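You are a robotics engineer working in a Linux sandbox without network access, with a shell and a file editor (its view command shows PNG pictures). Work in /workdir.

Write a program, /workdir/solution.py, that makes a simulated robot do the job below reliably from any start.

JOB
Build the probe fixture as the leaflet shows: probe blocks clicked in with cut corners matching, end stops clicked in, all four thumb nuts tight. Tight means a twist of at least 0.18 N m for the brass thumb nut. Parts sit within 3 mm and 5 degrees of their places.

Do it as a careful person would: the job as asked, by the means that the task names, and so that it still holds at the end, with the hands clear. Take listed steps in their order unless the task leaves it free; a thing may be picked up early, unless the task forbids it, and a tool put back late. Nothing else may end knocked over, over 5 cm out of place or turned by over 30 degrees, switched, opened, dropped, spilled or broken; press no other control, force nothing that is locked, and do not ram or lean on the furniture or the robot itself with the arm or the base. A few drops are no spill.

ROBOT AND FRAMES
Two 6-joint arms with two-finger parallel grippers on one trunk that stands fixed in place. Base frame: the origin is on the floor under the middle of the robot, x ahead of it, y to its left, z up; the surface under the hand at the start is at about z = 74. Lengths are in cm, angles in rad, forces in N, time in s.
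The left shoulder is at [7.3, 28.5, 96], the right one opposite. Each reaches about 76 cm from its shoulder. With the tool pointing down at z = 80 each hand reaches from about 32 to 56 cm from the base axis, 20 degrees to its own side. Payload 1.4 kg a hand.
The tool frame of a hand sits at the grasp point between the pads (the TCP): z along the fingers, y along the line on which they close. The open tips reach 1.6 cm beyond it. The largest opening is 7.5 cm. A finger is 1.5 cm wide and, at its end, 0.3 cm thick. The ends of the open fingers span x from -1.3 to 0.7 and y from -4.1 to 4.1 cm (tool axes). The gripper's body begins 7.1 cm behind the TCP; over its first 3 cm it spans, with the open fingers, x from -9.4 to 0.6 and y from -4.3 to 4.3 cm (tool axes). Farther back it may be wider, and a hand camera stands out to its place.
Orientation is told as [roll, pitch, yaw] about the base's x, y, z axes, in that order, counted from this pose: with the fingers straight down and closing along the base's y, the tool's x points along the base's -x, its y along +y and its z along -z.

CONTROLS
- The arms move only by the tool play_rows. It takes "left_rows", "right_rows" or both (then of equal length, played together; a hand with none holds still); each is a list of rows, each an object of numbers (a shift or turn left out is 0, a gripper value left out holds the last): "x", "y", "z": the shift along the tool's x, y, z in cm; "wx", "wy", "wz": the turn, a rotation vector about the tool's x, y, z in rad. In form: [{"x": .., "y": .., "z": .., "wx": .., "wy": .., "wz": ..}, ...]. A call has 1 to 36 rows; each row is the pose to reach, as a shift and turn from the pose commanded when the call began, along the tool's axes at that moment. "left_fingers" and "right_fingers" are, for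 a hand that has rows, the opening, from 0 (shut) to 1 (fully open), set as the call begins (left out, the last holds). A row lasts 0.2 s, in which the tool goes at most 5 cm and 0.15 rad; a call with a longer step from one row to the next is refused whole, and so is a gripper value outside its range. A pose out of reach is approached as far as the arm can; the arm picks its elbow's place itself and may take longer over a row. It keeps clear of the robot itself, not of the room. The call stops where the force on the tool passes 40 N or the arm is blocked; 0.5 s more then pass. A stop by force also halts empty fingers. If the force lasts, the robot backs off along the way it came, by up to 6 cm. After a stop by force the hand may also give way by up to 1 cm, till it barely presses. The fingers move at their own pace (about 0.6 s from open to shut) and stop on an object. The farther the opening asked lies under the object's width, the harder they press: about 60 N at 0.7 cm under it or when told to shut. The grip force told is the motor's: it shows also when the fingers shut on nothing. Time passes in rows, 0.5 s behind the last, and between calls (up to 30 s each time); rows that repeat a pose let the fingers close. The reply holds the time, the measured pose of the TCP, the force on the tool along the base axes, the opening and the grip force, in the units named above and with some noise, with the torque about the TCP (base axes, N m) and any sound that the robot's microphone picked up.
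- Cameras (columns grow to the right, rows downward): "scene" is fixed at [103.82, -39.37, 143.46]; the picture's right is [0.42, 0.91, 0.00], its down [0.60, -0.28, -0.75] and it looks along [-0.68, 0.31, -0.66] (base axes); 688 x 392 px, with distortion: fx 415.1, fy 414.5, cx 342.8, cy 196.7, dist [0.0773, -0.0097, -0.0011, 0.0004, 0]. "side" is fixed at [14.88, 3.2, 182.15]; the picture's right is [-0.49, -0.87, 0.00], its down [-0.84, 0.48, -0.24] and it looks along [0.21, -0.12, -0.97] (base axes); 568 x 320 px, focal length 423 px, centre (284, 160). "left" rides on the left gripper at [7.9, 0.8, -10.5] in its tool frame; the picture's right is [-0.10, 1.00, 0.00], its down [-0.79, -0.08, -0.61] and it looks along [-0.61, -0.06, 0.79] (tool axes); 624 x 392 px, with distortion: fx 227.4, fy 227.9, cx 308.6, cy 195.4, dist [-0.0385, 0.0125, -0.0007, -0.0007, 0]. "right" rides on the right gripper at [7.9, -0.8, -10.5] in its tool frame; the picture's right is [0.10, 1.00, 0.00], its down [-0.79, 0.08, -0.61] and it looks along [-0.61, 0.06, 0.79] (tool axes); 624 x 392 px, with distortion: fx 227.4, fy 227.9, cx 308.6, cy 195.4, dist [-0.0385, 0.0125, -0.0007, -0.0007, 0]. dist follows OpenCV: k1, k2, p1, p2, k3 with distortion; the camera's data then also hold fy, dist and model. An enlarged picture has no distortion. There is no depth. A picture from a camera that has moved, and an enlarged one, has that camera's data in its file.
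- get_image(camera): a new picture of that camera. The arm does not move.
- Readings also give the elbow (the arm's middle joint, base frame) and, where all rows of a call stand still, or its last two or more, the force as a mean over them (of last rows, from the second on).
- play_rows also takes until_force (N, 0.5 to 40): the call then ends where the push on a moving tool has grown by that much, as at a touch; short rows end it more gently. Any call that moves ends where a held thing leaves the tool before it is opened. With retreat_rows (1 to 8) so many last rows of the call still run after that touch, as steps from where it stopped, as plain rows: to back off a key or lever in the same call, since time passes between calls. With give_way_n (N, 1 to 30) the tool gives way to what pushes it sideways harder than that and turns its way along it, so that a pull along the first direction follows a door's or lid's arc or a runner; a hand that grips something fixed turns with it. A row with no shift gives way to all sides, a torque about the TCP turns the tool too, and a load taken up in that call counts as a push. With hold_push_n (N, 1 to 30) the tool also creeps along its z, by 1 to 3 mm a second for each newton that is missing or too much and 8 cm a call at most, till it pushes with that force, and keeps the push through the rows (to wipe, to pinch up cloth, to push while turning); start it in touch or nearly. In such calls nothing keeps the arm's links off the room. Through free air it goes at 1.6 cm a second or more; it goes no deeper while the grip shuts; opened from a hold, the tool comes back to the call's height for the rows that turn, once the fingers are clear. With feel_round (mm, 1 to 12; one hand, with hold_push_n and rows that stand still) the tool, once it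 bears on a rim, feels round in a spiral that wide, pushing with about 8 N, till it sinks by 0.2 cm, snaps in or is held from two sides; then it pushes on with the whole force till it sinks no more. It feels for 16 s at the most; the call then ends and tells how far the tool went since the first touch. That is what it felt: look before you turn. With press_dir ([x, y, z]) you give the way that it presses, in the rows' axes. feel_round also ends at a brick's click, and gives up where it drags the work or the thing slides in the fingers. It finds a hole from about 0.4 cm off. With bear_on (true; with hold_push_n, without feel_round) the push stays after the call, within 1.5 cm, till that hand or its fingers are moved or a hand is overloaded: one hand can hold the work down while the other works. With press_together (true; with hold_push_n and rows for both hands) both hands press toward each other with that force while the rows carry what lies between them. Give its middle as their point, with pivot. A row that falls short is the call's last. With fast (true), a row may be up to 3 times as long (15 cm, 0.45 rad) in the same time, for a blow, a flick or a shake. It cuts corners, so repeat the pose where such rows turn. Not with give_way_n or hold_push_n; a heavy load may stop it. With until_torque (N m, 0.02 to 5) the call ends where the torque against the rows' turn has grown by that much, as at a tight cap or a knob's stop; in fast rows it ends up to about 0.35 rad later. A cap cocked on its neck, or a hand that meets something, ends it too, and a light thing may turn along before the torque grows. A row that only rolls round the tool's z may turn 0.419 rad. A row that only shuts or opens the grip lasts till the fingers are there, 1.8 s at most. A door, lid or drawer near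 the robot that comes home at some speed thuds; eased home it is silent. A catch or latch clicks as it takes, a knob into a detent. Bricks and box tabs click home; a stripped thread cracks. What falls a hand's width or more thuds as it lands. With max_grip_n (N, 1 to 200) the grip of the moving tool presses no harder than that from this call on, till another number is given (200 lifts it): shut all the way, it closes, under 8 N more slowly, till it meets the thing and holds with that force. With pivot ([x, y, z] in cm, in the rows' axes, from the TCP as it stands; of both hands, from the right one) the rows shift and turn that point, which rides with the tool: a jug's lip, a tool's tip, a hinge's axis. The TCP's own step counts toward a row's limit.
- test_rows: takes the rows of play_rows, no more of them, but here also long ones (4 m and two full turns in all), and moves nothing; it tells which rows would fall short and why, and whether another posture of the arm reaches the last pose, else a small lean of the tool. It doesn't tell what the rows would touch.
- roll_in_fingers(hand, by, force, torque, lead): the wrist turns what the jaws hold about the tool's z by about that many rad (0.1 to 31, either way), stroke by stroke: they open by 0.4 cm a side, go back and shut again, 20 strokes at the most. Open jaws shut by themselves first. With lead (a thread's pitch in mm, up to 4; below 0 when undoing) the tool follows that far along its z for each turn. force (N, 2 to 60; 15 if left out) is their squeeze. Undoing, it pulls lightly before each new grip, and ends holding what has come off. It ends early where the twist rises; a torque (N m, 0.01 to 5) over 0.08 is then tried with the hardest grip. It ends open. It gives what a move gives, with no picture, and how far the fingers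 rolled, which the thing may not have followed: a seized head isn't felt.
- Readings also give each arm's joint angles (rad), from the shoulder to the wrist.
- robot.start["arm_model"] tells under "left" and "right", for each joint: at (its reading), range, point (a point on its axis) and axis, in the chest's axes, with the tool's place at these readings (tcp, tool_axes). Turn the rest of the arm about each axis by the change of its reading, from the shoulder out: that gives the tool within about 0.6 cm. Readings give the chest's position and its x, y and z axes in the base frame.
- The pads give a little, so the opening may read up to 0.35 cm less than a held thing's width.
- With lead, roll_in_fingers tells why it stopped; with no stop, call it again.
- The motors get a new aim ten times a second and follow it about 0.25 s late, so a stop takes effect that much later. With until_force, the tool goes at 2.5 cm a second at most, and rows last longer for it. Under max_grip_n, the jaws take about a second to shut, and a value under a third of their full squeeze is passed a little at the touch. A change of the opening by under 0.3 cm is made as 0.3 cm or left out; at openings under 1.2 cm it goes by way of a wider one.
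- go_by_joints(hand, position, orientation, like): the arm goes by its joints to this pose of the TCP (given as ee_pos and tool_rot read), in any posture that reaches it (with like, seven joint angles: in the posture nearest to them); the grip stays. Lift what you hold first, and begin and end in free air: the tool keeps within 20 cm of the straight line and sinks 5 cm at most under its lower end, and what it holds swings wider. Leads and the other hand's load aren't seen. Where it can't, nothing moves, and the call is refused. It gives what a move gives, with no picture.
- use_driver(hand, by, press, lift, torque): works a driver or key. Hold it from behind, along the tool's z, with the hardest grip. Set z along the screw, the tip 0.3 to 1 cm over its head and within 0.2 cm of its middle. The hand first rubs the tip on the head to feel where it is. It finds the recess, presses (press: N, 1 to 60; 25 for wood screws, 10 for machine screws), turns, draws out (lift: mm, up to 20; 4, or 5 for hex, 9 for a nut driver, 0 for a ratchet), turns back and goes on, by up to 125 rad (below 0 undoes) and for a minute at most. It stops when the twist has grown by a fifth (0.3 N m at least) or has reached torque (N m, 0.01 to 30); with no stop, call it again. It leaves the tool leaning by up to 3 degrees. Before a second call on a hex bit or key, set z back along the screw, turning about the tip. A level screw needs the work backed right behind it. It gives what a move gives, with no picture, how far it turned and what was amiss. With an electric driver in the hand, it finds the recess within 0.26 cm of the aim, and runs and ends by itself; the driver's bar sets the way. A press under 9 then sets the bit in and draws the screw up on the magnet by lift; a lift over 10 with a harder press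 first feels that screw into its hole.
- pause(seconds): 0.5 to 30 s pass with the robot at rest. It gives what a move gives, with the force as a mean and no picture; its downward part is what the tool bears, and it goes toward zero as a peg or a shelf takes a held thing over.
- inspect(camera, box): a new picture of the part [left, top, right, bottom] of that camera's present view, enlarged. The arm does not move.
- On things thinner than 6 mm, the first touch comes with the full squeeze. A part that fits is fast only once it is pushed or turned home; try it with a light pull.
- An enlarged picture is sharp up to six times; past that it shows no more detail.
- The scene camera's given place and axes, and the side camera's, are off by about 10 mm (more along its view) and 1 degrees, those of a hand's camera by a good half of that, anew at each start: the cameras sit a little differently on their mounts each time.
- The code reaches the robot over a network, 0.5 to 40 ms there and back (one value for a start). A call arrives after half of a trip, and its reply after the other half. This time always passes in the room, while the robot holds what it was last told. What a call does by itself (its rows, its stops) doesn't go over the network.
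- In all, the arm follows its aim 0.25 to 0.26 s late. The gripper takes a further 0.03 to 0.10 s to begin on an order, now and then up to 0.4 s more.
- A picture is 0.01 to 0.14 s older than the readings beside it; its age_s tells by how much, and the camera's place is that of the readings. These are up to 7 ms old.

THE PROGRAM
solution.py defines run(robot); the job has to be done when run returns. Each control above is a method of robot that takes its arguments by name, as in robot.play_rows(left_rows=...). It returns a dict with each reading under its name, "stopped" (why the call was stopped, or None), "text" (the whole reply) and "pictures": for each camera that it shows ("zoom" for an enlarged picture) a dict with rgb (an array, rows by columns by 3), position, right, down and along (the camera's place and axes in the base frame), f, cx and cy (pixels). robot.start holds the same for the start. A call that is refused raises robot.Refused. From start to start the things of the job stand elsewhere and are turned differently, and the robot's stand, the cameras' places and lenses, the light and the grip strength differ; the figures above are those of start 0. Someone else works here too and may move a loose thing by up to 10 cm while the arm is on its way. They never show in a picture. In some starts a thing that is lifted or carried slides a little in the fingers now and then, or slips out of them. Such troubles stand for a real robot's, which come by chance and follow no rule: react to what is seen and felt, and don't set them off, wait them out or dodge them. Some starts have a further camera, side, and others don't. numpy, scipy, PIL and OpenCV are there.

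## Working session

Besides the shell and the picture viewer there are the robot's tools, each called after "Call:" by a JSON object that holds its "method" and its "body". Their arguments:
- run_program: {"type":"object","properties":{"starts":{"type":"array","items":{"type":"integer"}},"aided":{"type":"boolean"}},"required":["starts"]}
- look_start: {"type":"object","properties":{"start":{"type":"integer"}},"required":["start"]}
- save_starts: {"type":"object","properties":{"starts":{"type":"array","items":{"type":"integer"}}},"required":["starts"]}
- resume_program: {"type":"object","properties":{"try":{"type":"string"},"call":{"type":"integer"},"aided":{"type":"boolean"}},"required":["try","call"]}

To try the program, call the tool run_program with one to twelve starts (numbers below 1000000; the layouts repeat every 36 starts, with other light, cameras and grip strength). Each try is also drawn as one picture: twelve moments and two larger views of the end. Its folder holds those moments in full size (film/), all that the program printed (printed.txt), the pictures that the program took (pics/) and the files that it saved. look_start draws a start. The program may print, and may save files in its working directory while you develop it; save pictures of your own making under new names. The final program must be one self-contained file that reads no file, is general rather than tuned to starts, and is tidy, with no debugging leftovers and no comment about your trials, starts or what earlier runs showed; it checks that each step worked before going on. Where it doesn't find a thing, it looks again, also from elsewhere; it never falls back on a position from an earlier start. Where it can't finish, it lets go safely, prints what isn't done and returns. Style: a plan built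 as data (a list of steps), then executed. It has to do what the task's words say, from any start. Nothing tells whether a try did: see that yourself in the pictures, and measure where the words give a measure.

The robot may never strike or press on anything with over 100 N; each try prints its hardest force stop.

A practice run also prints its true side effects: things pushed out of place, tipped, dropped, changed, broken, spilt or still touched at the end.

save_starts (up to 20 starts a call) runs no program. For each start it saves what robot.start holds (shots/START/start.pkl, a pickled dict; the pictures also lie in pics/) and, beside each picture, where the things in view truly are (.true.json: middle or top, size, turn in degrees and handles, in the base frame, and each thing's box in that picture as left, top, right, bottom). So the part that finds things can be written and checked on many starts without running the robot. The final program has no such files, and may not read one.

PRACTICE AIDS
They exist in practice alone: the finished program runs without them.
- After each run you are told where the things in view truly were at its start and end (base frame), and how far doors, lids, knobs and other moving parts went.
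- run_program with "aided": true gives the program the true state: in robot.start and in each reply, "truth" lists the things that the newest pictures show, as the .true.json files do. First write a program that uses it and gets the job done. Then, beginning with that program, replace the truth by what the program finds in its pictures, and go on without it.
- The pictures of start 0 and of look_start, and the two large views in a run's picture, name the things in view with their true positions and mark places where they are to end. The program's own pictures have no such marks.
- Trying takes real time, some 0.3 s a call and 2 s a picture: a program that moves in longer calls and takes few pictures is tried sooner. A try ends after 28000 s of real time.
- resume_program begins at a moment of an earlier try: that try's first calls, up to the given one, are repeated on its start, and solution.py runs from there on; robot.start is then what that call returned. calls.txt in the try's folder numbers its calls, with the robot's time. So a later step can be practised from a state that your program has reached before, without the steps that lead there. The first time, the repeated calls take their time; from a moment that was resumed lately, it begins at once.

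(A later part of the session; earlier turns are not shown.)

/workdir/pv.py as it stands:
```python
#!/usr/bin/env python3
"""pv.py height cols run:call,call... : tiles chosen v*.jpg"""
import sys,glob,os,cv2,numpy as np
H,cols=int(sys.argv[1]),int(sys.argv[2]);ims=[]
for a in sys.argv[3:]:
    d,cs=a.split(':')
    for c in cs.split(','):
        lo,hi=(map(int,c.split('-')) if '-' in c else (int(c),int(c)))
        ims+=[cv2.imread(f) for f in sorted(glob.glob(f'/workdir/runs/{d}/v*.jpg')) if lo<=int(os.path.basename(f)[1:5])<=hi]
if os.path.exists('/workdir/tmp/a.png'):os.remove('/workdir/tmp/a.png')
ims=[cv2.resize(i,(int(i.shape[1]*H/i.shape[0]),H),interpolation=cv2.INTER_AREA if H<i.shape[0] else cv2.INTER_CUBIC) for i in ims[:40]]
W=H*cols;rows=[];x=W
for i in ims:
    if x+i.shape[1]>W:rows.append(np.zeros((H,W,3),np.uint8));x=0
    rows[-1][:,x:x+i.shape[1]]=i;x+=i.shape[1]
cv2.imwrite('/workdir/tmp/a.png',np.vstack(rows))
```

```bash
cd /workdir && cat src/d_arm.py
```

```text
# ---------------------------------------------------------------- the arms

SHOULDER, UPPER_ARM, FOREARM, FOREARM_BEND, WRIST_LINK = 2.0, 26.4, 25.224, 0.24017, 7.39
WRIST_TO_TCP = np.array([4.40, 0.0, 16.64])
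REAL_JOINTS = [0, 1, 3, 4, 5, 6]
FRICTION = np.array([0.15, 0.33, 0.2, 0.2, 0.27, 0.27]) * DEG
STIFFNESS = np.array([80.0, 80.0, 80.0, 10.0, 10.0, 10.0])  # of the joints' springs, N m per rad
STRAIGHTEST = 0.5       # the elbow's reading below which the arm is too stretched to be guided
RESTING = np.array([0.0, 0.2, 1.5, 1.2, 1.57, 0.0])     # a posture well clear of the table and the trunk
MAX_OPENING = 7.5
PAD = np.array([-0.05, 0.0, 0.95])  # the middle of a finger's end, in the tool's frame
ROW_KEYS = ("x", "y", "z", "wx", "wy", "wz")


def forward(q, side):
    """Tool pose, joint places and joint axes in the arm's own frame; q may hold many postures."""
    q = np.asarray(q, float)
    plane = rot_z(side * q[..., 0])
    pitch = np.cumsum(q[..., 1:4], -1)
    shoulder = SHOULDER * plane[..., 0]
    elbow = shoulder + UPPER_ARM * (plane @ rot_y(pitch[..., 0]))[..., 2]
    wrist = elbow + FOREARM * (plane @ rot_y(pitch[..., 1] - FOREARM_BEND))[..., 2]
    link = plane @ rot_y(pitch[..., 2])
    centre = wrist + WRIST_LINK * link[..., 2]
    hand = link @ rot_x(side * (q[..., 4] - math.pi / 2))
    R = hand @ rot_z(side * q[..., 5])
    places = np.stack([0 * shoulder, shoulder, elbow, wrist, centre, centre], -2)
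    axes = np.stack([side * plane[..., 2]] + [plane[..., 1]] * 3 + [side * hand[..., 0], side * hand[..., 2]], -2)
    return pose(R, centre + R @ WRIST_TO_TCP), places, axes


def inverse(T, side):
    """Joint angles for tool poses in the arm's own frame; NaN where out of reach."""
    R = T[..., :3, :3]
    centre = T[..., :3, 3] - R @ WRIST_TO_TCP
    heading = np.arctan2(centre[..., 1], centre[..., 0])
    local = rot_z(-heading) @ R
    swing = -np.arcsin(np.clip(local[..., 1, 2], -1, 1))
    pitch = np.arctan2(local[..., 0, 2], local[..., 2, 2]) % (2 * math.pi)
    rest = rot_x(-swing) @ rot_y(-pitch) @ local
    out = norm(centre[..., :2]) - SHOULDER - WRIST_LINK * np.sin(pitch)
    up = centre[..., 2] - WRIST_LINK * np.cos(pitch)
    cosine = (out ** 2 + up ** 2 - UPPER_ARM ** 2 - FOREARM ** 2) / (2 * UPPER_ARM * FOREARM)
    bend = np.arccos(np.where(np.abs(cosine) < 1, cosine, np.nan))
    lean = np.arctan2(out, up) - np.arctan2(FOREARM * np.sin(bend), UPPER_ARM + FOREARM * np.cos(bend))
    elbow = bend + FOREARM_BEND
    return np.stack([side * heading, lean, elbow, pitch - lean - elbow, side * swing + math.pi / 2,
                     side * np.arctan2(rest[..., 1, 0], rest[..., 0, 0])], -1)


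def gravity_torques(T, places, axes):
    """Rough joint torques (N m) of the links' weight."""
    hand = T[..., :3, 3] + T[..., :3, :3] @ np.array([-3.8, 0.0, -11.7])
    middles = (places[..., 1:4, :] + places[..., 2:5, :]) / 2
    links = [(1.2, middles[..., 0, :], 2), (1.0, middles[..., 1, :], 3), (0.45, middles[..., 2, :], 4), (1.2, hand, 6)]
    torque = np.zeros(axes.shape[:-1])
    for mass, middle, borne_by in links:
        lever = middle[..., None, :] - places[..., :borne_by, :]
        torque[..., :borne_by] += 0.098 * mass * np.cross(axes[..., :borne_by, :], -lever)[..., 2]
    return torque


def twists(frame):
    """Matrix that turns a small motion in a frame's own axes into the same motion in the outer ones."""
    R, p = frame[..., :3, :3], frame[..., :3, 3]
    turn = np.concatenate([np.cross(p[..., None], R, axis=-2), R], -2)
    return np.concatenate([np.concatenate([R, 0 * R], -2), turn], -1)


def softened(information, scatter):
    """The information that is left of a measurement with this much scatter on top."""
    return np.linalg.solve(np.eye(6) + information @ scatter, information)


class ArmModel:
    """Turns joint readings into true poses, and learns how from sights of the board and the fingertips."""

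    MOUNT, EYE, OFFSET, SAG, PLAY = (slice(6 * i, 6 * i + 6) for i in range(5))
    SPREAD = np.r_[3.0, 3.0, 1.5, 0.6 * DEG, 1.0 * DEG, 6 * DEG,
                   0.5, 0.5, 0.9, 0.6 * DEG, 0.6 * DEG, 0.6 * DEG,
                   np.array([1e-3, 0.7, 0.7, 2.5, 2.5, 2.5]) * DEG,
                   np.array([1e-3, 0.05, 0.1, 0.25, 0.4, 0.2]) * DEG,
                   np.array([1e-3, 1e-3, 1e-3, 0.2, 0.15, 0.15]) * DEG]
    SCATTER = np.diag(np.square([0.04, 0.04, 0.04, 0.1 * DEG, 0.1 * DEG, 0.1 * DEG]))
    FINGER_SCATTER = np.diag(np.square([0.02, 0.02, 0.03, 0.2 * DEG, 0.5 * DEG, 0.2 * DEG]))

    def __init__(self, side, mount, eye):
        self.side, self.told_mount, self.told_eye = side, mount, eye
        self.sights, self.fingers = [], []
        self.covariance = np.diag(self.SPREAD ** 2)
        self.set(np.zeros(30))

    def set(self, x):
        self.x = x
        self.mount, self.eye = self.told_mount @ motion(x[self.MOUNT]), self.told_eye @ motion(x[self.EYE])

    def bend(self, q):
        torque = gravity_torques(*forward(q, self.side))
        return self.x[self.OFFSET] + self.x[self.SAG] * torque + self.x[self.PLAY] * np.tanh(torque / 0.08)

    def tool(self, q):
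        return self.mount @ forward(q + self.bend(q), self.side)[0]

    def joints(self, T):
        """The readings at which the tool truly is at T."""
        q = inverse(inv(self.mount) @ T, self.side)
        return q - self.bend(q - self.x[self.OFFSET])

    def camera_slopes(self, q):
        """Camera poses, and how each parameter moves them (about the board's origin, in its axes)."""
        torque = gravity_torques(*forward(q, self.side))
        T, places, axes = forward(q + self.bend(q), self.side)
        camera = self.mount @ T @ self.eye
        axes = axes @ self.mount[:3, :3].T
        joint = np.swapaxes(np.concatenate([np.cross(apply(self.mount, places), axes), axes], -1), -1, -2)
        blocks = [np.broadcast_to(twists(self.mount), joint.shape), twists(camera), joint,
                  joint * torque[..., None, :], joint * np.tanh(torque / 0.08)[..., None, :]]
        return camera, np.concatenate(blocks, -1)

    def doubt(self, q):
        """Covariance of the board's pose as it will appear to the camera at q."""
        J = self.camera_slopes(q)[1]
        return J @ self.covariance @ J.T + self.SCATTER

    def add_sight(self, q, camera, information):
        self.sights.append((q, camera, softened(information, self.SCATTER)))
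        del self.sights[12:-60]
        self.learn()

    def add_fingers(self, fit):
        """Takes in the tool's pose as fitted in the camera's frame."""
        self.fingers.append(fit)
        self.learn()

    def learn(self):
        for _ in range(3):
            A, b = np.diag(self.SPREAD ** -2), -self.x / self.SPREAD ** 2
            if self.sights:
                q, seen, weight = (np.array(column) for column in zip(*self.sights))
                camera, J = self.camera_slopes(q)
                E = camera @ inv(seen)
                error = np.c_[E[:, :3, 3], rotvec(E[:, :3, :3])]
                misfit = np.einsum("ni,nij,nj->n", error, weight, error)
                JW = np.swapaxes(J, 1, 2) @ weight / (1 + misfit / (12 + 2 * np.median(misfit)))[:, None, None]
                A, b = A + (JW @ J).sum(0), b - (JW @ error[..., None]).sum(0)[:, 0]
            for fit in self.fingers:
                J, weight = twists(self.eye), softened(fit.information, self.FINGER_SCATTER)
                A[self.EYE, self.EYE] += J.T @ weight @ J
                b[self.EYE] -= J.T @ weight @ six(self.eye @ fit.T)
            self.covariance = np.linalg.inv(A)
            self.set(self.x + self.covariance @ b)


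def eased(steps):
    """Fractions of a way, one a row, that start and end gently; no step exceeds 1 / steps."""
    if steps <= 0.3:
        return np.ones(1)
    n = int(math.ceil(1.25 * steps + 1.5))
    while True:
        t = (np.arange(n) + 0.5) / n
        speed = np.minimum(1, np.minimum(t * n / 1.6, (1 - t) * n / 2.6))
        if speed.max() / speed.sum() * steps <= 1:
            return np.cumsum(speed) / speed.sum()
        n += 1


def above(tools, height):
    """Tool poses drawn back by a height, as steeply as open fingers can slide off what lies between them."""
    across = tools[..., :3, 1]
    way = UP - across * across[..., 2:]
    return pose(p=height * way / np.maximum(way[..., 2:], 0.4)) @ tools


class Arm:
    """One arm with its gripper and camera.  Poses are true ones, in the board's frame."""

    def __init__(self, robot, name, world_from_base):
        self.robot, self.name, self.side = robot, name, 1 if name == "right" else -1
        start = robot.start
        layout = start["arm_model"][name]
        self.root = shift(*(np.array(start["chest position"]) + [*layout["point"][0][:2], layout["point"][1][2]]))
        self.limits = np.array(layout["range"])[REAL_JOINTS]
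        self.take(start)
        self.lens = {k: v for k, v in start["pictures"][name].items() if k != "rgb"}
        self.frame = np.array(start["pictures"][name]["rgb"].shape[1::-1])
        eye = inv(self.root @ self.read) @ camera_pose(self.lens)
        self.model = ArmModel(self.side, world_from_base @ self.root, eye)
        self.aim = self.read
        self.correction = np.eye(4)
        self.latched, self.pushing, self.lag = False, 0.0, np.zeros(3)
        self.held = self.hand = self.grip_view = None   # the part in the fingers, its pose in the tool's frame, its picture

    def take(self, reply):
        """Stores a reply's readings."""
        self.reply = reply
        roll, pitch, yaw = reply[self.name + "_tool_rot"]
        R = rot_z(yaw) @ rot_y(pitch) @ rot_x(roll) @ TOOL_DOWN
        self.read = inv(self.root) @ pose(R, reply[self.name + "_ee_pos"])
        q, coarse = inverse(self.read, self.side), np.array(reply[self.name + "_joint angles"])[REAL_JOINTS]
        self.q = q if np.abs(q - coarse).max() < 0.02 else coarse
        self.width = reply[self.name + "_gripper_width"]
        self.force = np.array(reply.get(self.name + "_mean force", reply[self.name + "_force"]))

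    @property
    def tool(self):
        return self.correction @ self.model.tool(self.q)

    @property
    def camera(self):
        return self.tool @ self.model.eye

    @property
    def load(self):
        return None if self.held is None else apply(self.hand, self.held.kind.points)

    def joints(self, T):
        return self.model.joints(inv(self.correction) @ T)

    def slack(self, q):
        """How far postures stay from the joints' ends and from the stretched elbow; below 0 if unusable."""
        slack = np.minimum((q - self.limits[:, 0]).min(-1), (self.limits[:, 1] - q).min(-1))
        return np.nan_to_num(np.minimum(slack, (q[..., 2] - STRAIGHTEST - 0.03) / 1.2), nan=-1.0)

    def poses_for(self, q):
        """The poses to send for these aims of the joints, kept within what the joints can do."""
        q = q + np.maximum(STRAIGHTEST - q[..., 2:3], 0) * [0, -0.5, 1, -0.5, 0, 0]
        return forward(np.clip(q, self.limits[:, 0] + 0.01, self.limits[:, 1] - 0.01), self.side)[0]

    def call(self, control, **arguments):
        """Uses one of the robot's controls, and listens for a catch that snaps shut or pops open."""
        reply = getattr(self.robot, control)(**arguments)
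        for sound in re.findall("snap|click|pop", reply["text"]):
            log("heard", sound)
            self.latched = sound != "pop"
        return reply

    def play(self, aims, opening=None, **options):
        """Sends the motors through these aims, a row or more each.  Returns why it stopped, if it did."""
        way, stretch = [], 3 if options.get("fast") else 1
        for before, T in zip([self.aim, *aims], aims):
            step = six(inv(before) @ T)
            n = int(max(norm(step[:3]) / 4.8, norm(step[3:]) / 0.145) / stretch) + 1
            way += [before @ motion(step * (k + 1) / n) for k in range(n)]
        if opening is not None:
            options[self.name + "_fingers"] = float(np.clip(opening / MAX_OPENING, 0, 1))
        for first in range(0, len(way), 36):
            part = way[first:first + 36]
            rows = [dict(zip(ROW_KEYS, six(inv(self.aim) @ T).round(5).tolist())) for T in part]
            self.take(self.call("play_rows", **{self.name + "_rows": rows}, **options))
            self.aim = part[-1]
            stopped = self.reply["stopped"] or ("out of reach" if "out of reach" in self.reply["text"] else None)
            if stopped:
                log("stopped", stopped, re.findall("as the arm can.*", self.reply["text"]))
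                self.relax()
                return stopped
        return None

    def relax(self):
        """Makes the pose that the arm has its aim: it then presses on nothing, and the aim is known exactly."""
        self.aim, self.pushing, name = self.read, 0.0, self.name
        self.take(self.call("go_by_joints", hand=name, position=self.reply[name + "_ee_pos"],
                            orientation=self.reply[name + "_tool_rot"], like=self.reply[name + "_joint angles"]))

    def grip(self, opening, rows=1, **options):
        self.play([self.aim] * rows, opening, **options)

    def lead_for(self, q, force, point):
        """How far the joints' aims must lie beyond q for the tool to exert a force (N) at a point."""
        _, places, axes = forward(q + self.model.bend(q), self.side)
        mount = self.correction @ self.model.mount
        moments = np.cross(np.expand_dims(point, -2) - apply(mount, places), force) / 100
        return (axes @ mount[:3, :3].T * moments).sum(-1) / STIFFNESS

    def strain(self, postures, rows):
        """Moves the joints' aims straight from posture to posture, wherever the joints themselves are held."""
        now = inverse(self.aim, self.side)
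        way = [np.where(np.isfinite(now), now, self.q)]
        for q in postures:
            way += list(np.linspace(way[-1], q, int(max(rows, np.abs(q - way[-1]).sum() / 0.13 + 1)) + 1)[1:])
        return self.play(self.poses_for(np.array(way[1:])))

    def bearing(self, q, push=0.0):
        """The joints' lead with which the tool bears its load and pushes it down with so many newtons."""
        middle, weight = (PAD, 0.0) if self.held is None else (apply(self.hand, self.held.kind.middle), self.held.kind.weight)
        T = self.correction @ self.model.tool(q)
        return self.lead_for(q, UP * (weight - push), T[..., :3, 3] + T[..., :3, :3] @ middle)

    def push(self, *forces):
        """Pushes straight down from where the tool stands, with one force after the other.

        A call must not end on a hard push: the soft wrist then trails so far that it counts as blocked.
        """
        self.pushing = forces[-1]
        return self.strain([self.q + self.bearing(self.q, force) for force in forces], 3)

    def aims_through(self, postures, speed=1.0, push=0.0):
        """Timed aims that take the joints through the postures; they lead each joint by its friction."""
        way = np.array([self.q, *postures])
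        fine = np.concatenate([np.linspace(a, b, 8, endpoint=False) for a, b in zip(way, way[1:])] + [way[-1:]])
        T = forward(fine, self.side)[0]
        steps = inv(T[:-1]) @ T[1:]
        cost = np.maximum(norm(steps[:, :3, 3]) / 3.9, norm(rotvec(steps[:, :3, :3])) / 0.12) / speed
        total = np.r_[0, np.cumsum(cost + 1e-9)]
        marks = eased(total[-1]) * total[-1]
        rows = np.stack([np.interp(marks, total, column) for column in fine.T], -1)
        lead = np.nan_to_num(inverse(self.aim, self.side) - self.q) - self.bearing(self.q, self.pushing)
        lead, self.pushing = np.clip(lead, -4 * FRICTION, 4 * FRICTION), push
        bound, aims = np.maximum(FRICTION, np.abs(lead)), []
        low, high = np.where(lead < 0, -bound, -FRICTION), np.where(lead > 0, bound, FRICTION)
        for row, step in zip(rows, np.diff(rows, axis=0, prepend=self.q[None])):
            fade = np.exp(-np.abs(step).max() / 0.15)
            low, high = -FRICTION + (low + FRICTION) * fade, FRICTION + (high - FRICTION) * fade
            lead = np.clip(lead + 5 * step, low, high)
            aims.append(row + lead)
        return self.poses_for(np.array(aims) + self.bearing(rows, push))

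    def line(self, T, start=None):
        """Postures along the straight way of the tool to T."""
        start = self.tool if start is None else start
        way = six(inv(start) @ T)
        n = int(max(norm(way[:3]) / 1.5, norm(way[3:]) / 0.1)) + 1
        return self.joints(np.array([start @ motion(way * (k + 1) / n) for k in range(n)]))

    def follow(self, postures, speed=1.0, push=0.0, **options):
        if (self.slack(np.array(postures)) < 0).any():
            raise Trouble("the way is out of reach")
        self.lag = np.zeros(3)
        return self.play(self.aims_through(postures, speed, push), **options)

    def rise(self, height, speed=0.6):
        """Lifts the tool by a height, or as far as the arm reaches."""
        way = self.line(shift(z=height) @ self.tool if self.held else above(self.tool, height))
        way = way[np.cumprod(self.slack(way) > 0.005) > 0]
        if len(way):
            self.follow(way, speed)

    def miss(self, T, point=PAD):
        """How far a point of the tool is from where the pose T has it."""
        return apply(self.tool, point) - apply(T, point)

    def step_to(self, T, point=PAD):
        """A short, slow move to T, aimed off by what a point of the tool has missed by in the steps before."""
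        q = self.joints(shift(*-self.lag) @ T)
        if self.slack(q) < 0:
            raise Trouble("the way is out of reach")
        if self.strain([q + self.bearing(q)], 5):
            raise Trouble(f"the {self.name} arm was stopped on its way")
        miss = self.miss(T, point)
        self.lag, self.pushing = np.clip(self.lag + 0.6 * miss, -0.3, 0.3), 0.0
        return miss

    def look(self, points=None, border=6.0, max_zoom=6.0):
        """A picture from the hand camera, enlarged to the points (the whole view if left out)."""
        low, high = np.zeros(2), self.frame.astype(float)
        if points is not None:
            c = apply(inv(self.camera), points)
            xy = np.clip(c[:, :2] / np.maximum(c[:, 2:], 1.0), -1.6, 1.6)
            r2 = (xy ** 2).sum(1, keepdims=True)
            xy = xy * (1 + self.lens["dist"][0] * r2 + self.lens["dist"][1] * r2 ** 2)
            uv = xy * self.lens["f"] + [self.lens["cx"], self.lens["cy"]]
            a, b = np.clip(uv.min(0) - border, low, high), np.clip(uv.max(0) + border, low, high)
            half = np.maximum((b - a) / 2, self.frame / max_zoom / 2.4)
            middle = np.clip((a + b) / 2, half, high - half)
            low, high = middle - half, middle + half
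        data = self.call("inspect", camera=self.name, box=[round(float(v), 1) for v in (*low, *high)])["pictures"]["zoom"]
        pic = Picture(data, self.camera)
        pic.paint([apply(self.tool, solid) for solid in gripper_solids(self.width)],
                  pic.f * (0.008 if self.model.fingers else 0.09), pic.hidden)
        return pic

    def look_at(self, point, span=7):
        """A close-up of the square of this width around a point."""
        return self.look(point + box(span - 2, span - 2, -2, 2)).closeup(point, span)
```

```bash
cd /workdir && W=190 ./lg 041_start121 741 830 'SNAP|CPU' | head -70; ./pv.py 400 4 041_start121:775-790
```

```text
741 see spring [-0.39 -1.7 -2.61 -0.36 0.71 -0.47] m 0.80 n 36 fill 0.94
741 DONE put a spring on the near right post
741 pick floating plate left cost 3.6 open 3.2 lean 30 rest None 
746 marks left 0.14 0.0 0 [0. 0. 0. 0. 0. 0.]
746 marks left 0.68 0.0 0 [0. 0. 0. 0. 0. 0.]
747 refit floating plate 0.2 45 [-4.74 36.81 0.13 -0.06 -0.22 12.33]
747 see floating plate [6.31 3. 1.26 -0.09 -0.21 -0.01] m 0.20 n 45 fill 1.00
747 TROUBLE lay the floating plate on the springs - the floating plate is not where it was
752 marks left 0.15 0.0 0 [0. 0. 0. 0. 0. 0.]
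752 marks left 0.73 0.0 0 [0. 0. 0. 0. 0. 0.]
753 refit floating plate 1.0 185 [-6.03 43.19 0. 0. -0. 12.14]
753 pick floating plate left cost 3.6 open 3.2 lean 30 rest None 
756 marks left 0.15 0.0 0 [0. 0. 0. 0. 0. 0.]
756 marks left 0.76 0.0 0 [0. 0. 0. 0. 0. 0.]
757 refit floating plate 1.0 228 [-6.16 43.18 0.15 -0.16 -0.09 12.32]
757 see floating plate [-1.22 0.17 1.51 -0.17 -0.07 0.18] m 1.00 n 228 fill 1.00
763 down [0.06 -0.19 -0.15]
764 gripped 1.38 1.35 [-0.12 0.22 -0.94]
766 refit floating plate 0.97 265 [-6.36 43.26 3.95 0.23 0.49 12.49]
766 see floating plate [-0.22 0.45 -0.25 0.06 0.25 0.29] m 0.97 n 265 fill 1.00
766 SLID [-0.49 0.09 0.01 -0.07 -0.06 -0.38]
766 goal 2.6 [0.4 0.4 0.4] lean 30 slack 0.06
767 RESYNC [1.19 -0.35 -0.78 0.02 0.04 0.02]
769 marks left 0.1 0.0 0 [0. 0. 0. 0. 0. 0.]
769 marks left 0.49 0.0 0 [0. 0. 0. 0. 0. 0.]
770 refit floating plate 0.99 270 [-0.69 0.81 7.04 2.58 2.05 0.4]
770 see floating plate [-0.03 0.06 -0.09 -0.05 0.01 0.02] m 0.99 n 270 fill 1.00
770 SLID [-0.12 0.03 0.03 0. 0.05 -0.02]
774 marks left 0.1 0.0 0 [0.2 -0.5 0.4 -0.1 -0.1 -0.]
774 marks left 0.49 0.0 0 [0.2 -0.3 0.2 -0.1 -0.1 -0.1]
775 refit floating plate 1.0 270 [-0.15 0.39 6.2 0.71 0.38 0.45]
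775 see floating plate [0.03 0. 0.02 -0.18 -0.06 -0.01] m 1.00 n 270 fill 1.00
775 SLID [-0.06 0. -0.07 0.05 0.18 0.04]
776 above [0.66 0.58 0.22] [-0.7 0.39 19.65]
778 touched [0. 0.] [2.4 -1.89 15.18]
779 lowered [1.95 -1.48 14.88]
784 marks left 0.1 0.64 7 [0. -0.4 0.2 -0.1 -0. -0.]
784 marks left 0.49 0.0 0 [-0.9 -1.3 0.6 -0.2 -0.1 -0.4]
785 refit floating plate 0.97 264 [-0.06 0.21 6.19 0.85 0.17 0.13]
785 see floating plate [0.01 0.03 0.12 -0.04 -0.07 -0.] m 0.97 n 264 fill 1.00
785 SLID [0.01 0.02 -0.13 0.06 0.04 0.04]
788 above [0.79 0.26 0.25] [0.55 0.1 18.]
790 touched [0. 0.] [3.07 0.25 14.81]
791 lowered [2.31 -1.32 14.7]
796 marks left 0.1 0.91 10 [0. -0.8 0.5 -0.1 -0.1 -0.1]
796 marks left 0.49 1.0 11 [-0.1 -0.9 0.5 -0.1 -0.1 -0.1]
797 refit floating plate 0.99 270 [0.03 0.16 6.09 0.48 0.62 -0.12]
797 see floating plate [0.03 -0.05 -0.09 -0.04 -0.04 -0.02] m 0.99 n 270 fill 1.00
797 SLID [-0.01 -0.01 0.1 0.03 0.04 0.03]
800 above [0.53 0.57 -0.03] [1.48 0.44 19.03]
802 touched [1.3 0.] [3.2 -0.85 14.46]
803 lowered [4.05 -0.46 15.31]
808 marks left 0.1 0.64 7 [0.1 -0.5 0.3 -0.1 -0.1 -0.1]
808 marks left 0.49 0.0 0 [-1.3 -1.6 0.6 -0.2 -0.1 -0.5]
809 refit floating plate 0.99 270 [-0.25 0.2 6.09 0.68 0.44 -0.03]
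809 see floating plate [-0. -0.01 -0.01 -0.02 -0.03 0.] m 0.99 n 270 fill 1.00
809 SLID [-0.01 0.02 0.01 0.02 0.02 0.01]
811 above [0.67 0.54 0.15] [-1.1 1.02 18.46]
813 touched [-1.3 0.] [1.95 -0.42 14.97]
814 lowered [1.29 -1.26 15.32]
819 marks left 0.1 0.6 6 [0.2 -0.8 0.6 -0.1 -0.1 -0.1]
819 marks left 0.49 0.0 0 [-0.9 -1.1 0.3 -0.2 -0.2 -0.5]
820 refit floating plate 0.99 271 [-0.3 0.25 6.28 0.92 0.44 0.03]
820 see floating plate [0. -0.04 -0.03 0.02 -0. -0.01] m 0.99 n 271 fill 1.00
820 SLID [0.03 -0. 0.05 -0. -0.02 0.01]
823 above [0.92 0.34 0.08] [0.32 1.7 17.66]
825 touched [0. 1.3] [2.67 1.75 13.88]
826 lowered [2.15 0.14 14.47]
```

View /workdir/tmp/a.png

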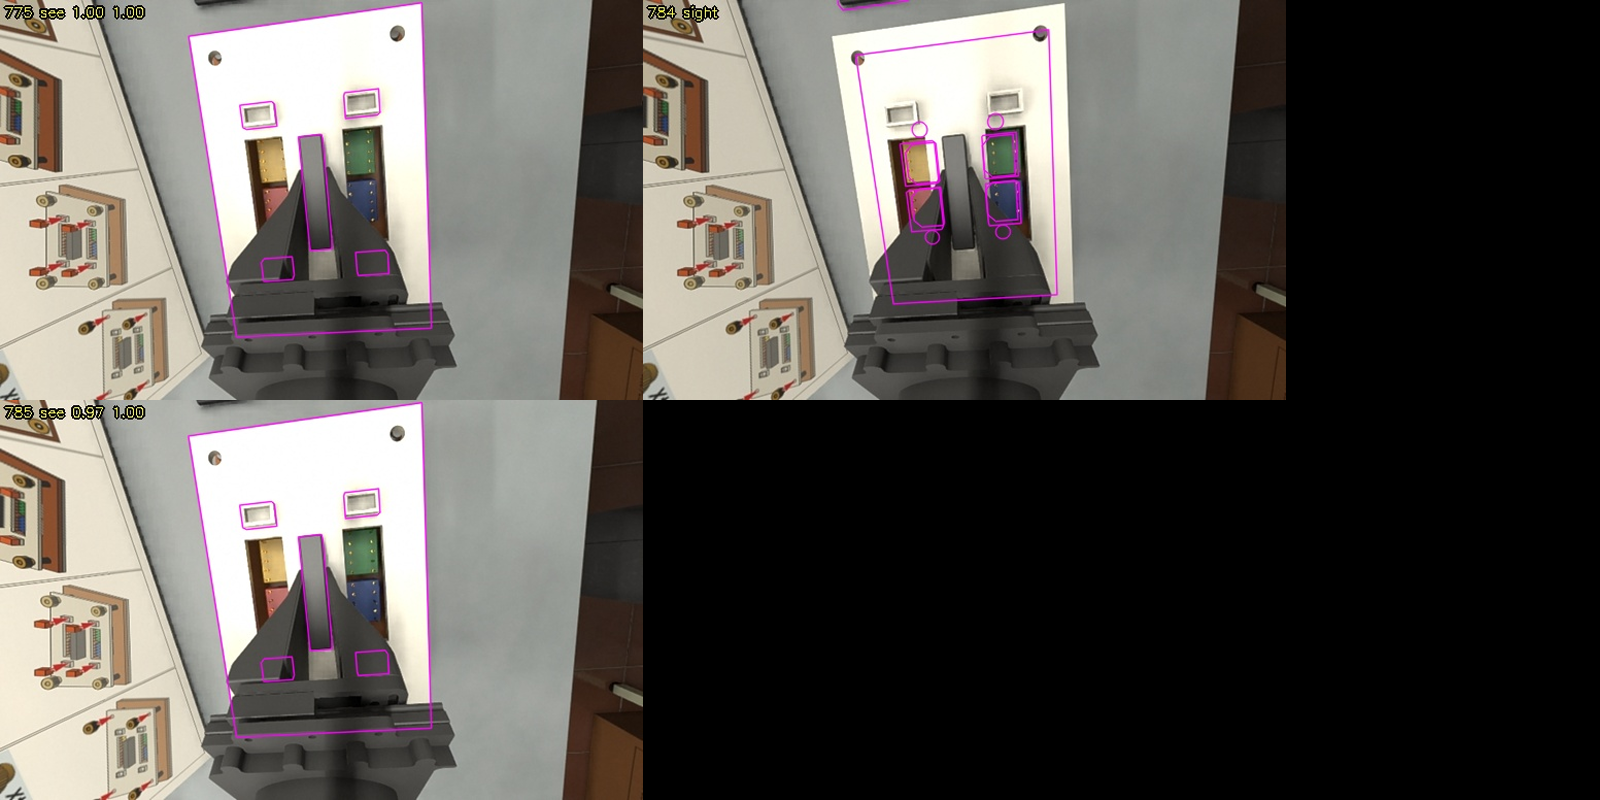

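```bash
cd /workdir && cat lib.py && cat exp/dev.py exp/dev2.py && cat src/e_room.py
```

```text
"""offline helpers: exec(open('lib.py').read())"""
import glob,pickle,sys,os,json
for _f in sorted(glob.glob('/workdir/src/[a-z]_*.py')):exec(compile(open(_f).read(),_f,'exec'))
np.set_printoptions(precision=2,suppress=True,linewidth=200)
def log(*a):print(*a)
def records(d):
    f=open(d+'/rec.pkl','rb')
    while True:
        try:n,kw,r=pickle.load(f)
        except Exception:return
        yield n,kw,r
def decode(r):
    if isinstance(r,dict):r={**r,'pictures':{k:{**v,'rgb':cv2.imdecode(v['rgb'],1)} for k,v in r['pictures'].items()}}
    return r
def save(img,name='/workdir/tmp/a.png'):cv2.imwrite(name,np.ascontiguousarray(img[...,::-1]))
def tile(imgs,cols,scale=1):
    imgs=[cv2.resize(i,None,fx=scale,fy=scale,interpolation=cv2.INTER_AREA if scale<1 else cv2.INTER_CUBIC) for i in imgs]
    h=max(i.shape[0] for i in imgs);w=max(i.shape[1] for i in imgs)
    out=np.zeros((h*((len(imgs)+cols-1)//cols),w*cols,3),np.uint8)
    for k,i in enumerate(imgs):out[k//cols*h:k//cols*h+i.shape[0],k%cols*w:k%cols*w+i.shape[1]]=i
    return out
def draw(img,pic,solids,col=(255,0,255),s=1):
    for so in solids:
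        uv=(np.clip(pic.project(so),-3000,3000)+.5)*s-.5
        cv2.polylines(img,[cv2.convexHull((uv*16).astype(np.int32))],True,col,1,cv2.LINE_AA,4)
    return img
def label(img,t):
    cv2.putText(img,str(t),(4,16),0,.5,(0,0,0),3);cv2.putText(img,str(t),(4,16),0,.5,(255,255,0),1);return img
def unpack(d):return Picture(d,d['T'])
def tri(obs):
    A=np.zeros((3,3));b=np.zeros(3);L=[]
    for p,uv in obs:
        d=unit(p.rays(uv));P=np.eye(3)-np.outer(d,d);A+=P;b+=P@p.T[:3,3];L.append((P,p.T[:3,3]))
    X=np.linalg.solve(A,b);return X,round(max(norm(P@(X-o)) for P,o in L),3)
def solve_dims(obs,g0):
    """obs: list of (picture, [(expr, uv)])"""
    from scipy.optimize import least_squares
    names=list(g0);x0=list(g0.values())
    for p,o in obs:
        X=np.array([eval(a,dict(g0)) for a,b in o],float);U=np.array([(np.array(b)-p.centre)/p.f for a,b in o])
        ok,r,t=cv2.solvePnP(X,U,np.eye(3),None,flags=cv2.SOLVEPNP_SQPNP);x0+=[*t.ravel(),*r.ravel()]
    def res(x):
        g=dict(zip(names,x));out=[]
        for k,(p,o) in enumerate(obs):
            c=apply(motion(x[len(names)+6*k:][:6]),[eval(a,g) for a,b in o]);out.append((c[:,:2]/c[:,2:]*p.f+p.centre-[b for a,b in o]).ravel())
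        return np.concatenate(out)
    s=least_squares(res,x0,loss='soft_l1');print({n:round(float(v),2) for n,v in zip(names,s.x)},res(s.x).std().round(2))
def _kinds(): return BLOCKS + [SPRINGS, NUTS, STOPS]
def restore(path,robot=None):
    class U(pickle.Unpickler):
        def persistent_load(s, p):
            if p == 'robot': return robot
            return next(k for k in _kinds() if k.name == p[5:]) if p.startswith('kind:') else globals()[p[6:]]
    return U(open(path, 'rb')).load()
def unpack(d):
    p=Picture(d,d['T'])
    if 'hidden' in d:p.hidden=d['hidden']
    return p
def _kinds(): return BLOCKS + [SPRINGS, NUTS, STOPS, PLATES]
def pics_out(*a,**k):pass
_restore=restore
def restore(path,robot=None):
    c=_restore(path,robot)
    for p in getattr(c,'views',[])+getattr(c,'wides',[])+[a.grip_view for a in getattr(c,'arms',[]) if a.grip_view]:
        if not hasattr(p,'stamp'):p.stamp=object()
    return c


import pickle, time, os, sys, traceback
np.set_printoptions(precision=2, suppress=True, linewidth=200)
_LOG = open('log.txt', 'a', buffering=1)
class Rec:
    """records calls for offline replay"""
    def __init__(s, robot):
        s._r = robot; s.start = robot.start; s.Refused = robot.Refused; s.n = 0; s.t = robot.start.get('t', 0)
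        s._f = open('rec.pkl', 'wb'); s._dump(('start', {}, robot.start)); s.npic = 0
    def _dump(s, item):
        name, kw, r = item
        if isinstance(r, dict):
            r = dict(r); r['pictures'] = {k: {**v, 'rgb': cv2.imencode('.png', v['rgb'])[1]} for k, v in (r.get('pictures') or {}).items()}
        pickle.dump((name, kw, r), s._f); s._f.flush()
    def __getattr__(s, name):
        def call(**kw):
            s.n += 1
            try: r = getattr(s._r, name)(**kw)
            except s.Refused as e:
                s._dump((name, kw, str(e))); raise
            s._dump((name, kw, r)); s.t = r.get('t', s.t)
            return r
        return call
_ROBOT = [None]
def log(*a):
    r = _ROBOT[0]
    print(f'[{r.n} {r.t:.0f}s]' if r else '', *a, file=_LOG)
def dev(robot):
    _ROBOT[0] = robot if 'npic' in vars(robot) else Rec(robot)
    return _ROBOT[0]
def keep(name, obj):
    pickle.dump(obj, open(name + '.pkl', 'wb'))
def packpic(p, **kw):
    return dict(rgb=p.rgb, f=p.f, cx=p.centre[0] + .5, cy=p.centre[1] + .5, T=p.T, **kw)
def _kinds(): return BLOCKS + [SPRINGS, NUTS, STOPS]
def snap(state, tag):
    class P(pickle.Pickler):
        def persistent_id(s, o):
            if isinstance(o, Rec): return 'robot'
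            if isinstance(o, Kind): return 'kind:' + o.name
            if isinstance(o, type) and globals().get(o.__name__) is o: return 'class:' + o.__name__
    P(open(f'snap_{tag}.pkl', 'wb')).dump(state)
    log('SNAP', tag, 'call', _ROBOT[0].n)
def restore(robot, path):
    class U(pickle.Unpickler):
        def persistent_load(s, p):
            if p == 'robot': return robot
            return next(k for k in _kinds() if k.name == p[5:]) if p.startswith('kind:') else globals()[p[6:]]
    return U(open('/workdir/runs/' + path, 'rb')).load()

def _kinds(): return BLOCKS + [SPRINGS, NUTS, STOPS, PLATES]
_NP = [0]
import resource
def pics_out(pics, tag, solids=()):
    if not _ROBOT[0]: return
    for pic in pics:
        im = pic.rgb.copy()
        for so in solids:
            so = so[pic.depth(so) > 1]
            if len(so) > 2: cv2.polylines(im, [cv2.convexHull((np.clip(pic.project(so), -3000, 3000) * 16).astype(np.int32))], True, (255, 0, 255), 1, cv2.LINE_AA, 4)
        t = f'{_ROBOT[0].n} {tag}'
        cv2.putText(im, t, (4, 16), 0, .45, (0, 0, 0), 3); cv2.putText(im, t, (4, 16), 0, .45, (255, 255, 0), 1)
        _NP[0] += 1; cv2.imwrite(f'v{_ROBOT[0].n:04d}_{_NP[0]:04d}.jpg', im[..., ::-1])
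def checkpoint(cell, k):
    snap(cell, str(k))
    log('CPU', round(time.process_time()), 'wall', round(time.time() - _T0), 'MB', resource.getrusage(0).ru_maxrss // 1024)
    if k >= STOP_AT: raise SystemExit0()
class SystemExit0(Exception): pass
_T0 = time.time()
STOP_AT = 99


# ---------------------------------------------------------------- the workplace and free moves

@dataclass(eq=False)
class Thing:
    """Something in the workplace: convex solids in its own frame, and that frame's pose."""
    name: str
    solids: list
    T: np.ndarray = None
    solid: bool = True      # False for a zone that is merely kept clear of
    marks: list = ()        # shapes, with their channels and contour options, by which a camera finds it
    fixed: bool = False     # whether it is where it is to stay

    def placed(self):
        return [apply(self.T, solid) for solid in self.solids]

    def hides(self, eye, points, grow=-0.015):
        """Whether it lies between the eye and each of the points."""
        back = inv(self.T)
        return np.any([Hull.of(solid).hides(apply(back, eye), apply(back, points), grow) for solid in self.solids], 0)

    def distance(self, points):
        """From points to the boxes (or, for round solids, cylinders) around the solids."""
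        local, least = apply(inv(self.T), points), np.inf
        for solid in self.solids:
            low, high = solid.min(0), solid.max(0)
            half, p = (high - low) / 2, np.abs(local - (low + high) / 2)
            if len(solid) > 24:
                p = np.stack([norm(p[..., :2]) - half[0], p[..., 2] - half[2]], -1)
            else:
                p = p - half
            least = np.minimum(least, norm(np.maximum(p, 0)) + np.minimum(p.max(-1), 0))
        return least


def clearance(things, tools, width, load=None, cap=2.5, table=True):
    """Least gap between the things and the gripper (with a load's points) at each of the tool poses."""
    if tools.size > 16 * 500:
        flat = tools.reshape(-1, 4, 4)
        return np.concatenate([clearance(things, flat[k:k + 500], width, load, cap, table)
                               for k in range(0, len(flat), 500)]).reshape(tools.shape[:-2])
    points, radii = gripper_points(width)
    if load is not None:
        points, radii = np.r_[points, load], np.r_[radii, np.zeros(len(load))]
    world = apply(tools.reshape(-1, 4, 4), points)
    bottoms = world[..., 2] - radii
    gaps = np.minimum(bottoms, cap) if table else np.full(bottoms.shape, cap)
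    low, high = (world - radii[:, None]).min(1) - cap, (world + radii[:, None]).max(1) + cap
    for thing in things:
        corners = np.concatenate(thing.placed())
        a, b = corners.min(0), corners.max(0)
        rows, columns = np.nonzero(((low < b) & (high > a)).all(1)[:, None] & (bottoms < b[2] + cap))
        near = ((np.abs(world[rows, columns, :2] - (a + b)[:2] / 2) - (b - a)[:2] / 2).max(-1) < cap + radii[columns])
        rows, columns = rows[near], columns[near]
        gaps[rows, columns] = np.minimum(gaps[rows, columns], thing.distance(world[rows, columns]) - radii[columns])
    return gaps.min(1).reshape(tools.shape[:-2])


def raised(arm, T, rise):
    """A posture above the pose T, drawn toward the shoulder as far as the reach asks for."""
    inward = unit((arm.model.mount[:3, 3] - T[:3, 3]) * [1, 1, 0])
    q = arm.joints(np.array([shift(*(UP * rise + inward * rise * k)) @ T for k in (0, 0.3, 0.6, 1, 1.5, -0.4)]))
    return q[np.argmax(arm.slack(q) > 0.02)]


def exits(arm, T, rng, count=40):
    """Postures round about the pose T and higher up, some nearer to the middle of the arm's range; near ones first."""
    q = arm.joints(pose(p=np.c_[rng.normal(0, 6, (4 * count, 2)), rng.uniform(0, 16, 4 * count)]) @ T)
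    q[:, 1:] += np.maximum(rng.uniform(-0.4, 0.7, (len(q), 1)), 0) * (RESTING - q)[:, 1:]
    return sorted(q[arm.slack(q) > 0.02][:count], key=lambda posture: norm(posture - arm.joints(T)))


def route(arm, things, T, width, load=None, start=None):
    """Postures of a free way to the pose T, from where the arm is or from the pose `start`.

    The gap that is kept grows from what it is at either end.
    """
    ends, rng = np.array([arm.tool if start is None else start, T]), np.random.default_rng(0)
    first, last = arm.joints(ends)
    if arm.slack(last) < 0:
        raise Trouble("the way is out of reach")
    first, gaps = np.where(np.isfinite(first), first, arm.q), np.maximum(clearance(things, ends, width, load), [-9, 0])

    def free(way, margin):
        tools = arm.correction @ arm.model.tool(np.concatenate([np.linspace(a, b, int(np.abs(b - a).max() / 0.035) + 3)
                                                                for a, b in zip(way, way[1:])]))
        apart = (tools - ends[:, None])[..., :3, :]
        need = gaps[:, None] + 0.06 * margin * (norm(apart[..., 3]) + 3.5 * norm(norm(apart[..., :3])))
        return (clearance(things, tools, width, load) > np.minimum(need.min(0), margin) - 0.07).all()

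    for margin in (2.0, 0.7):
        for rises in ((0, 0), (3, 0), (0, 3), (3, 3), (7, 2), (2, 7), (7, 7), (12, 4), (4, 12), (12, 12)):
            way = [raised(arm, end, rise) for end, rise in zip(ends, rises) if rise] + [last]
            if (arm.slack(np.array(way)) >= 0).all() and free([first] + way, margin):
                return way
        outs, ins = (list(itertools.islice((q for q in exits(arm, end, rng) if free([posture, q], margin)), 8))
                     for end, posture in zip(ends, (first, last)))
        for way in sorted(itertools.product(outs, ins, [last]), key=lambda way: norm(np.diff([first, *way], axis=0)).sum()):
            if free(way[:2], margin):
                return list(way)
    raise Trouble("no free way found")


def tool_turn(yaw, pitch=0.0, roll=0.0):
    """The tool's axes; with a pitch above 0 the fingers point away from the camera's side."""
    return rot_z(yaw) @ rot_y(-np.asarray(pitch)) @ rot_x(roll) @ TOOL_DOWN


def viewpoints(arm, things, target, near, far, rng, margin=2.5, band=(-0.5, -0.17), lean=0.4, steepness=(0.0, 1.0)):
    """Free tool poses, and their postures, from which the camera sees the target in this band of its picture."""
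    n = 3000
    heading = math.atan2(*(target - arm.model.mount[:3, 3])[1::-1])
    R = tool_turn(heading + rng.uniform(-2, 2, n), rng.normal(0.1, lean, n), rng.normal(0, 0.3, n))
    rays = unit(np.c_[rng.uniform(-0.6, 0.6, n), rng.uniform(*band, n), np.ones(n)])
    seen_at = apply(arm.model.eye, rays * rng.uniform(near, far, (n, 1)))
    T = pose(R, target - (R @ seen_at[..., None])[..., 0])
    q = arm.joints(T)
    steep = unit((T @ arm.model.eye)[:, :3, 3] - target)[:, 2]
    keep = np.flatnonzero((arm.slack(q) > 0.12) & (T[:, 2, 3] > margin + 1) & (steep > steepness[0]) & (steep < steepness[1]))[:160]
    if not len(keep):
        return T[keep], q[keep]
    keep = keep[clearance(things, T[keep], MAX_OPENING, None, margin + 0.1) > margin]
    return T[keep], q[keep]
```

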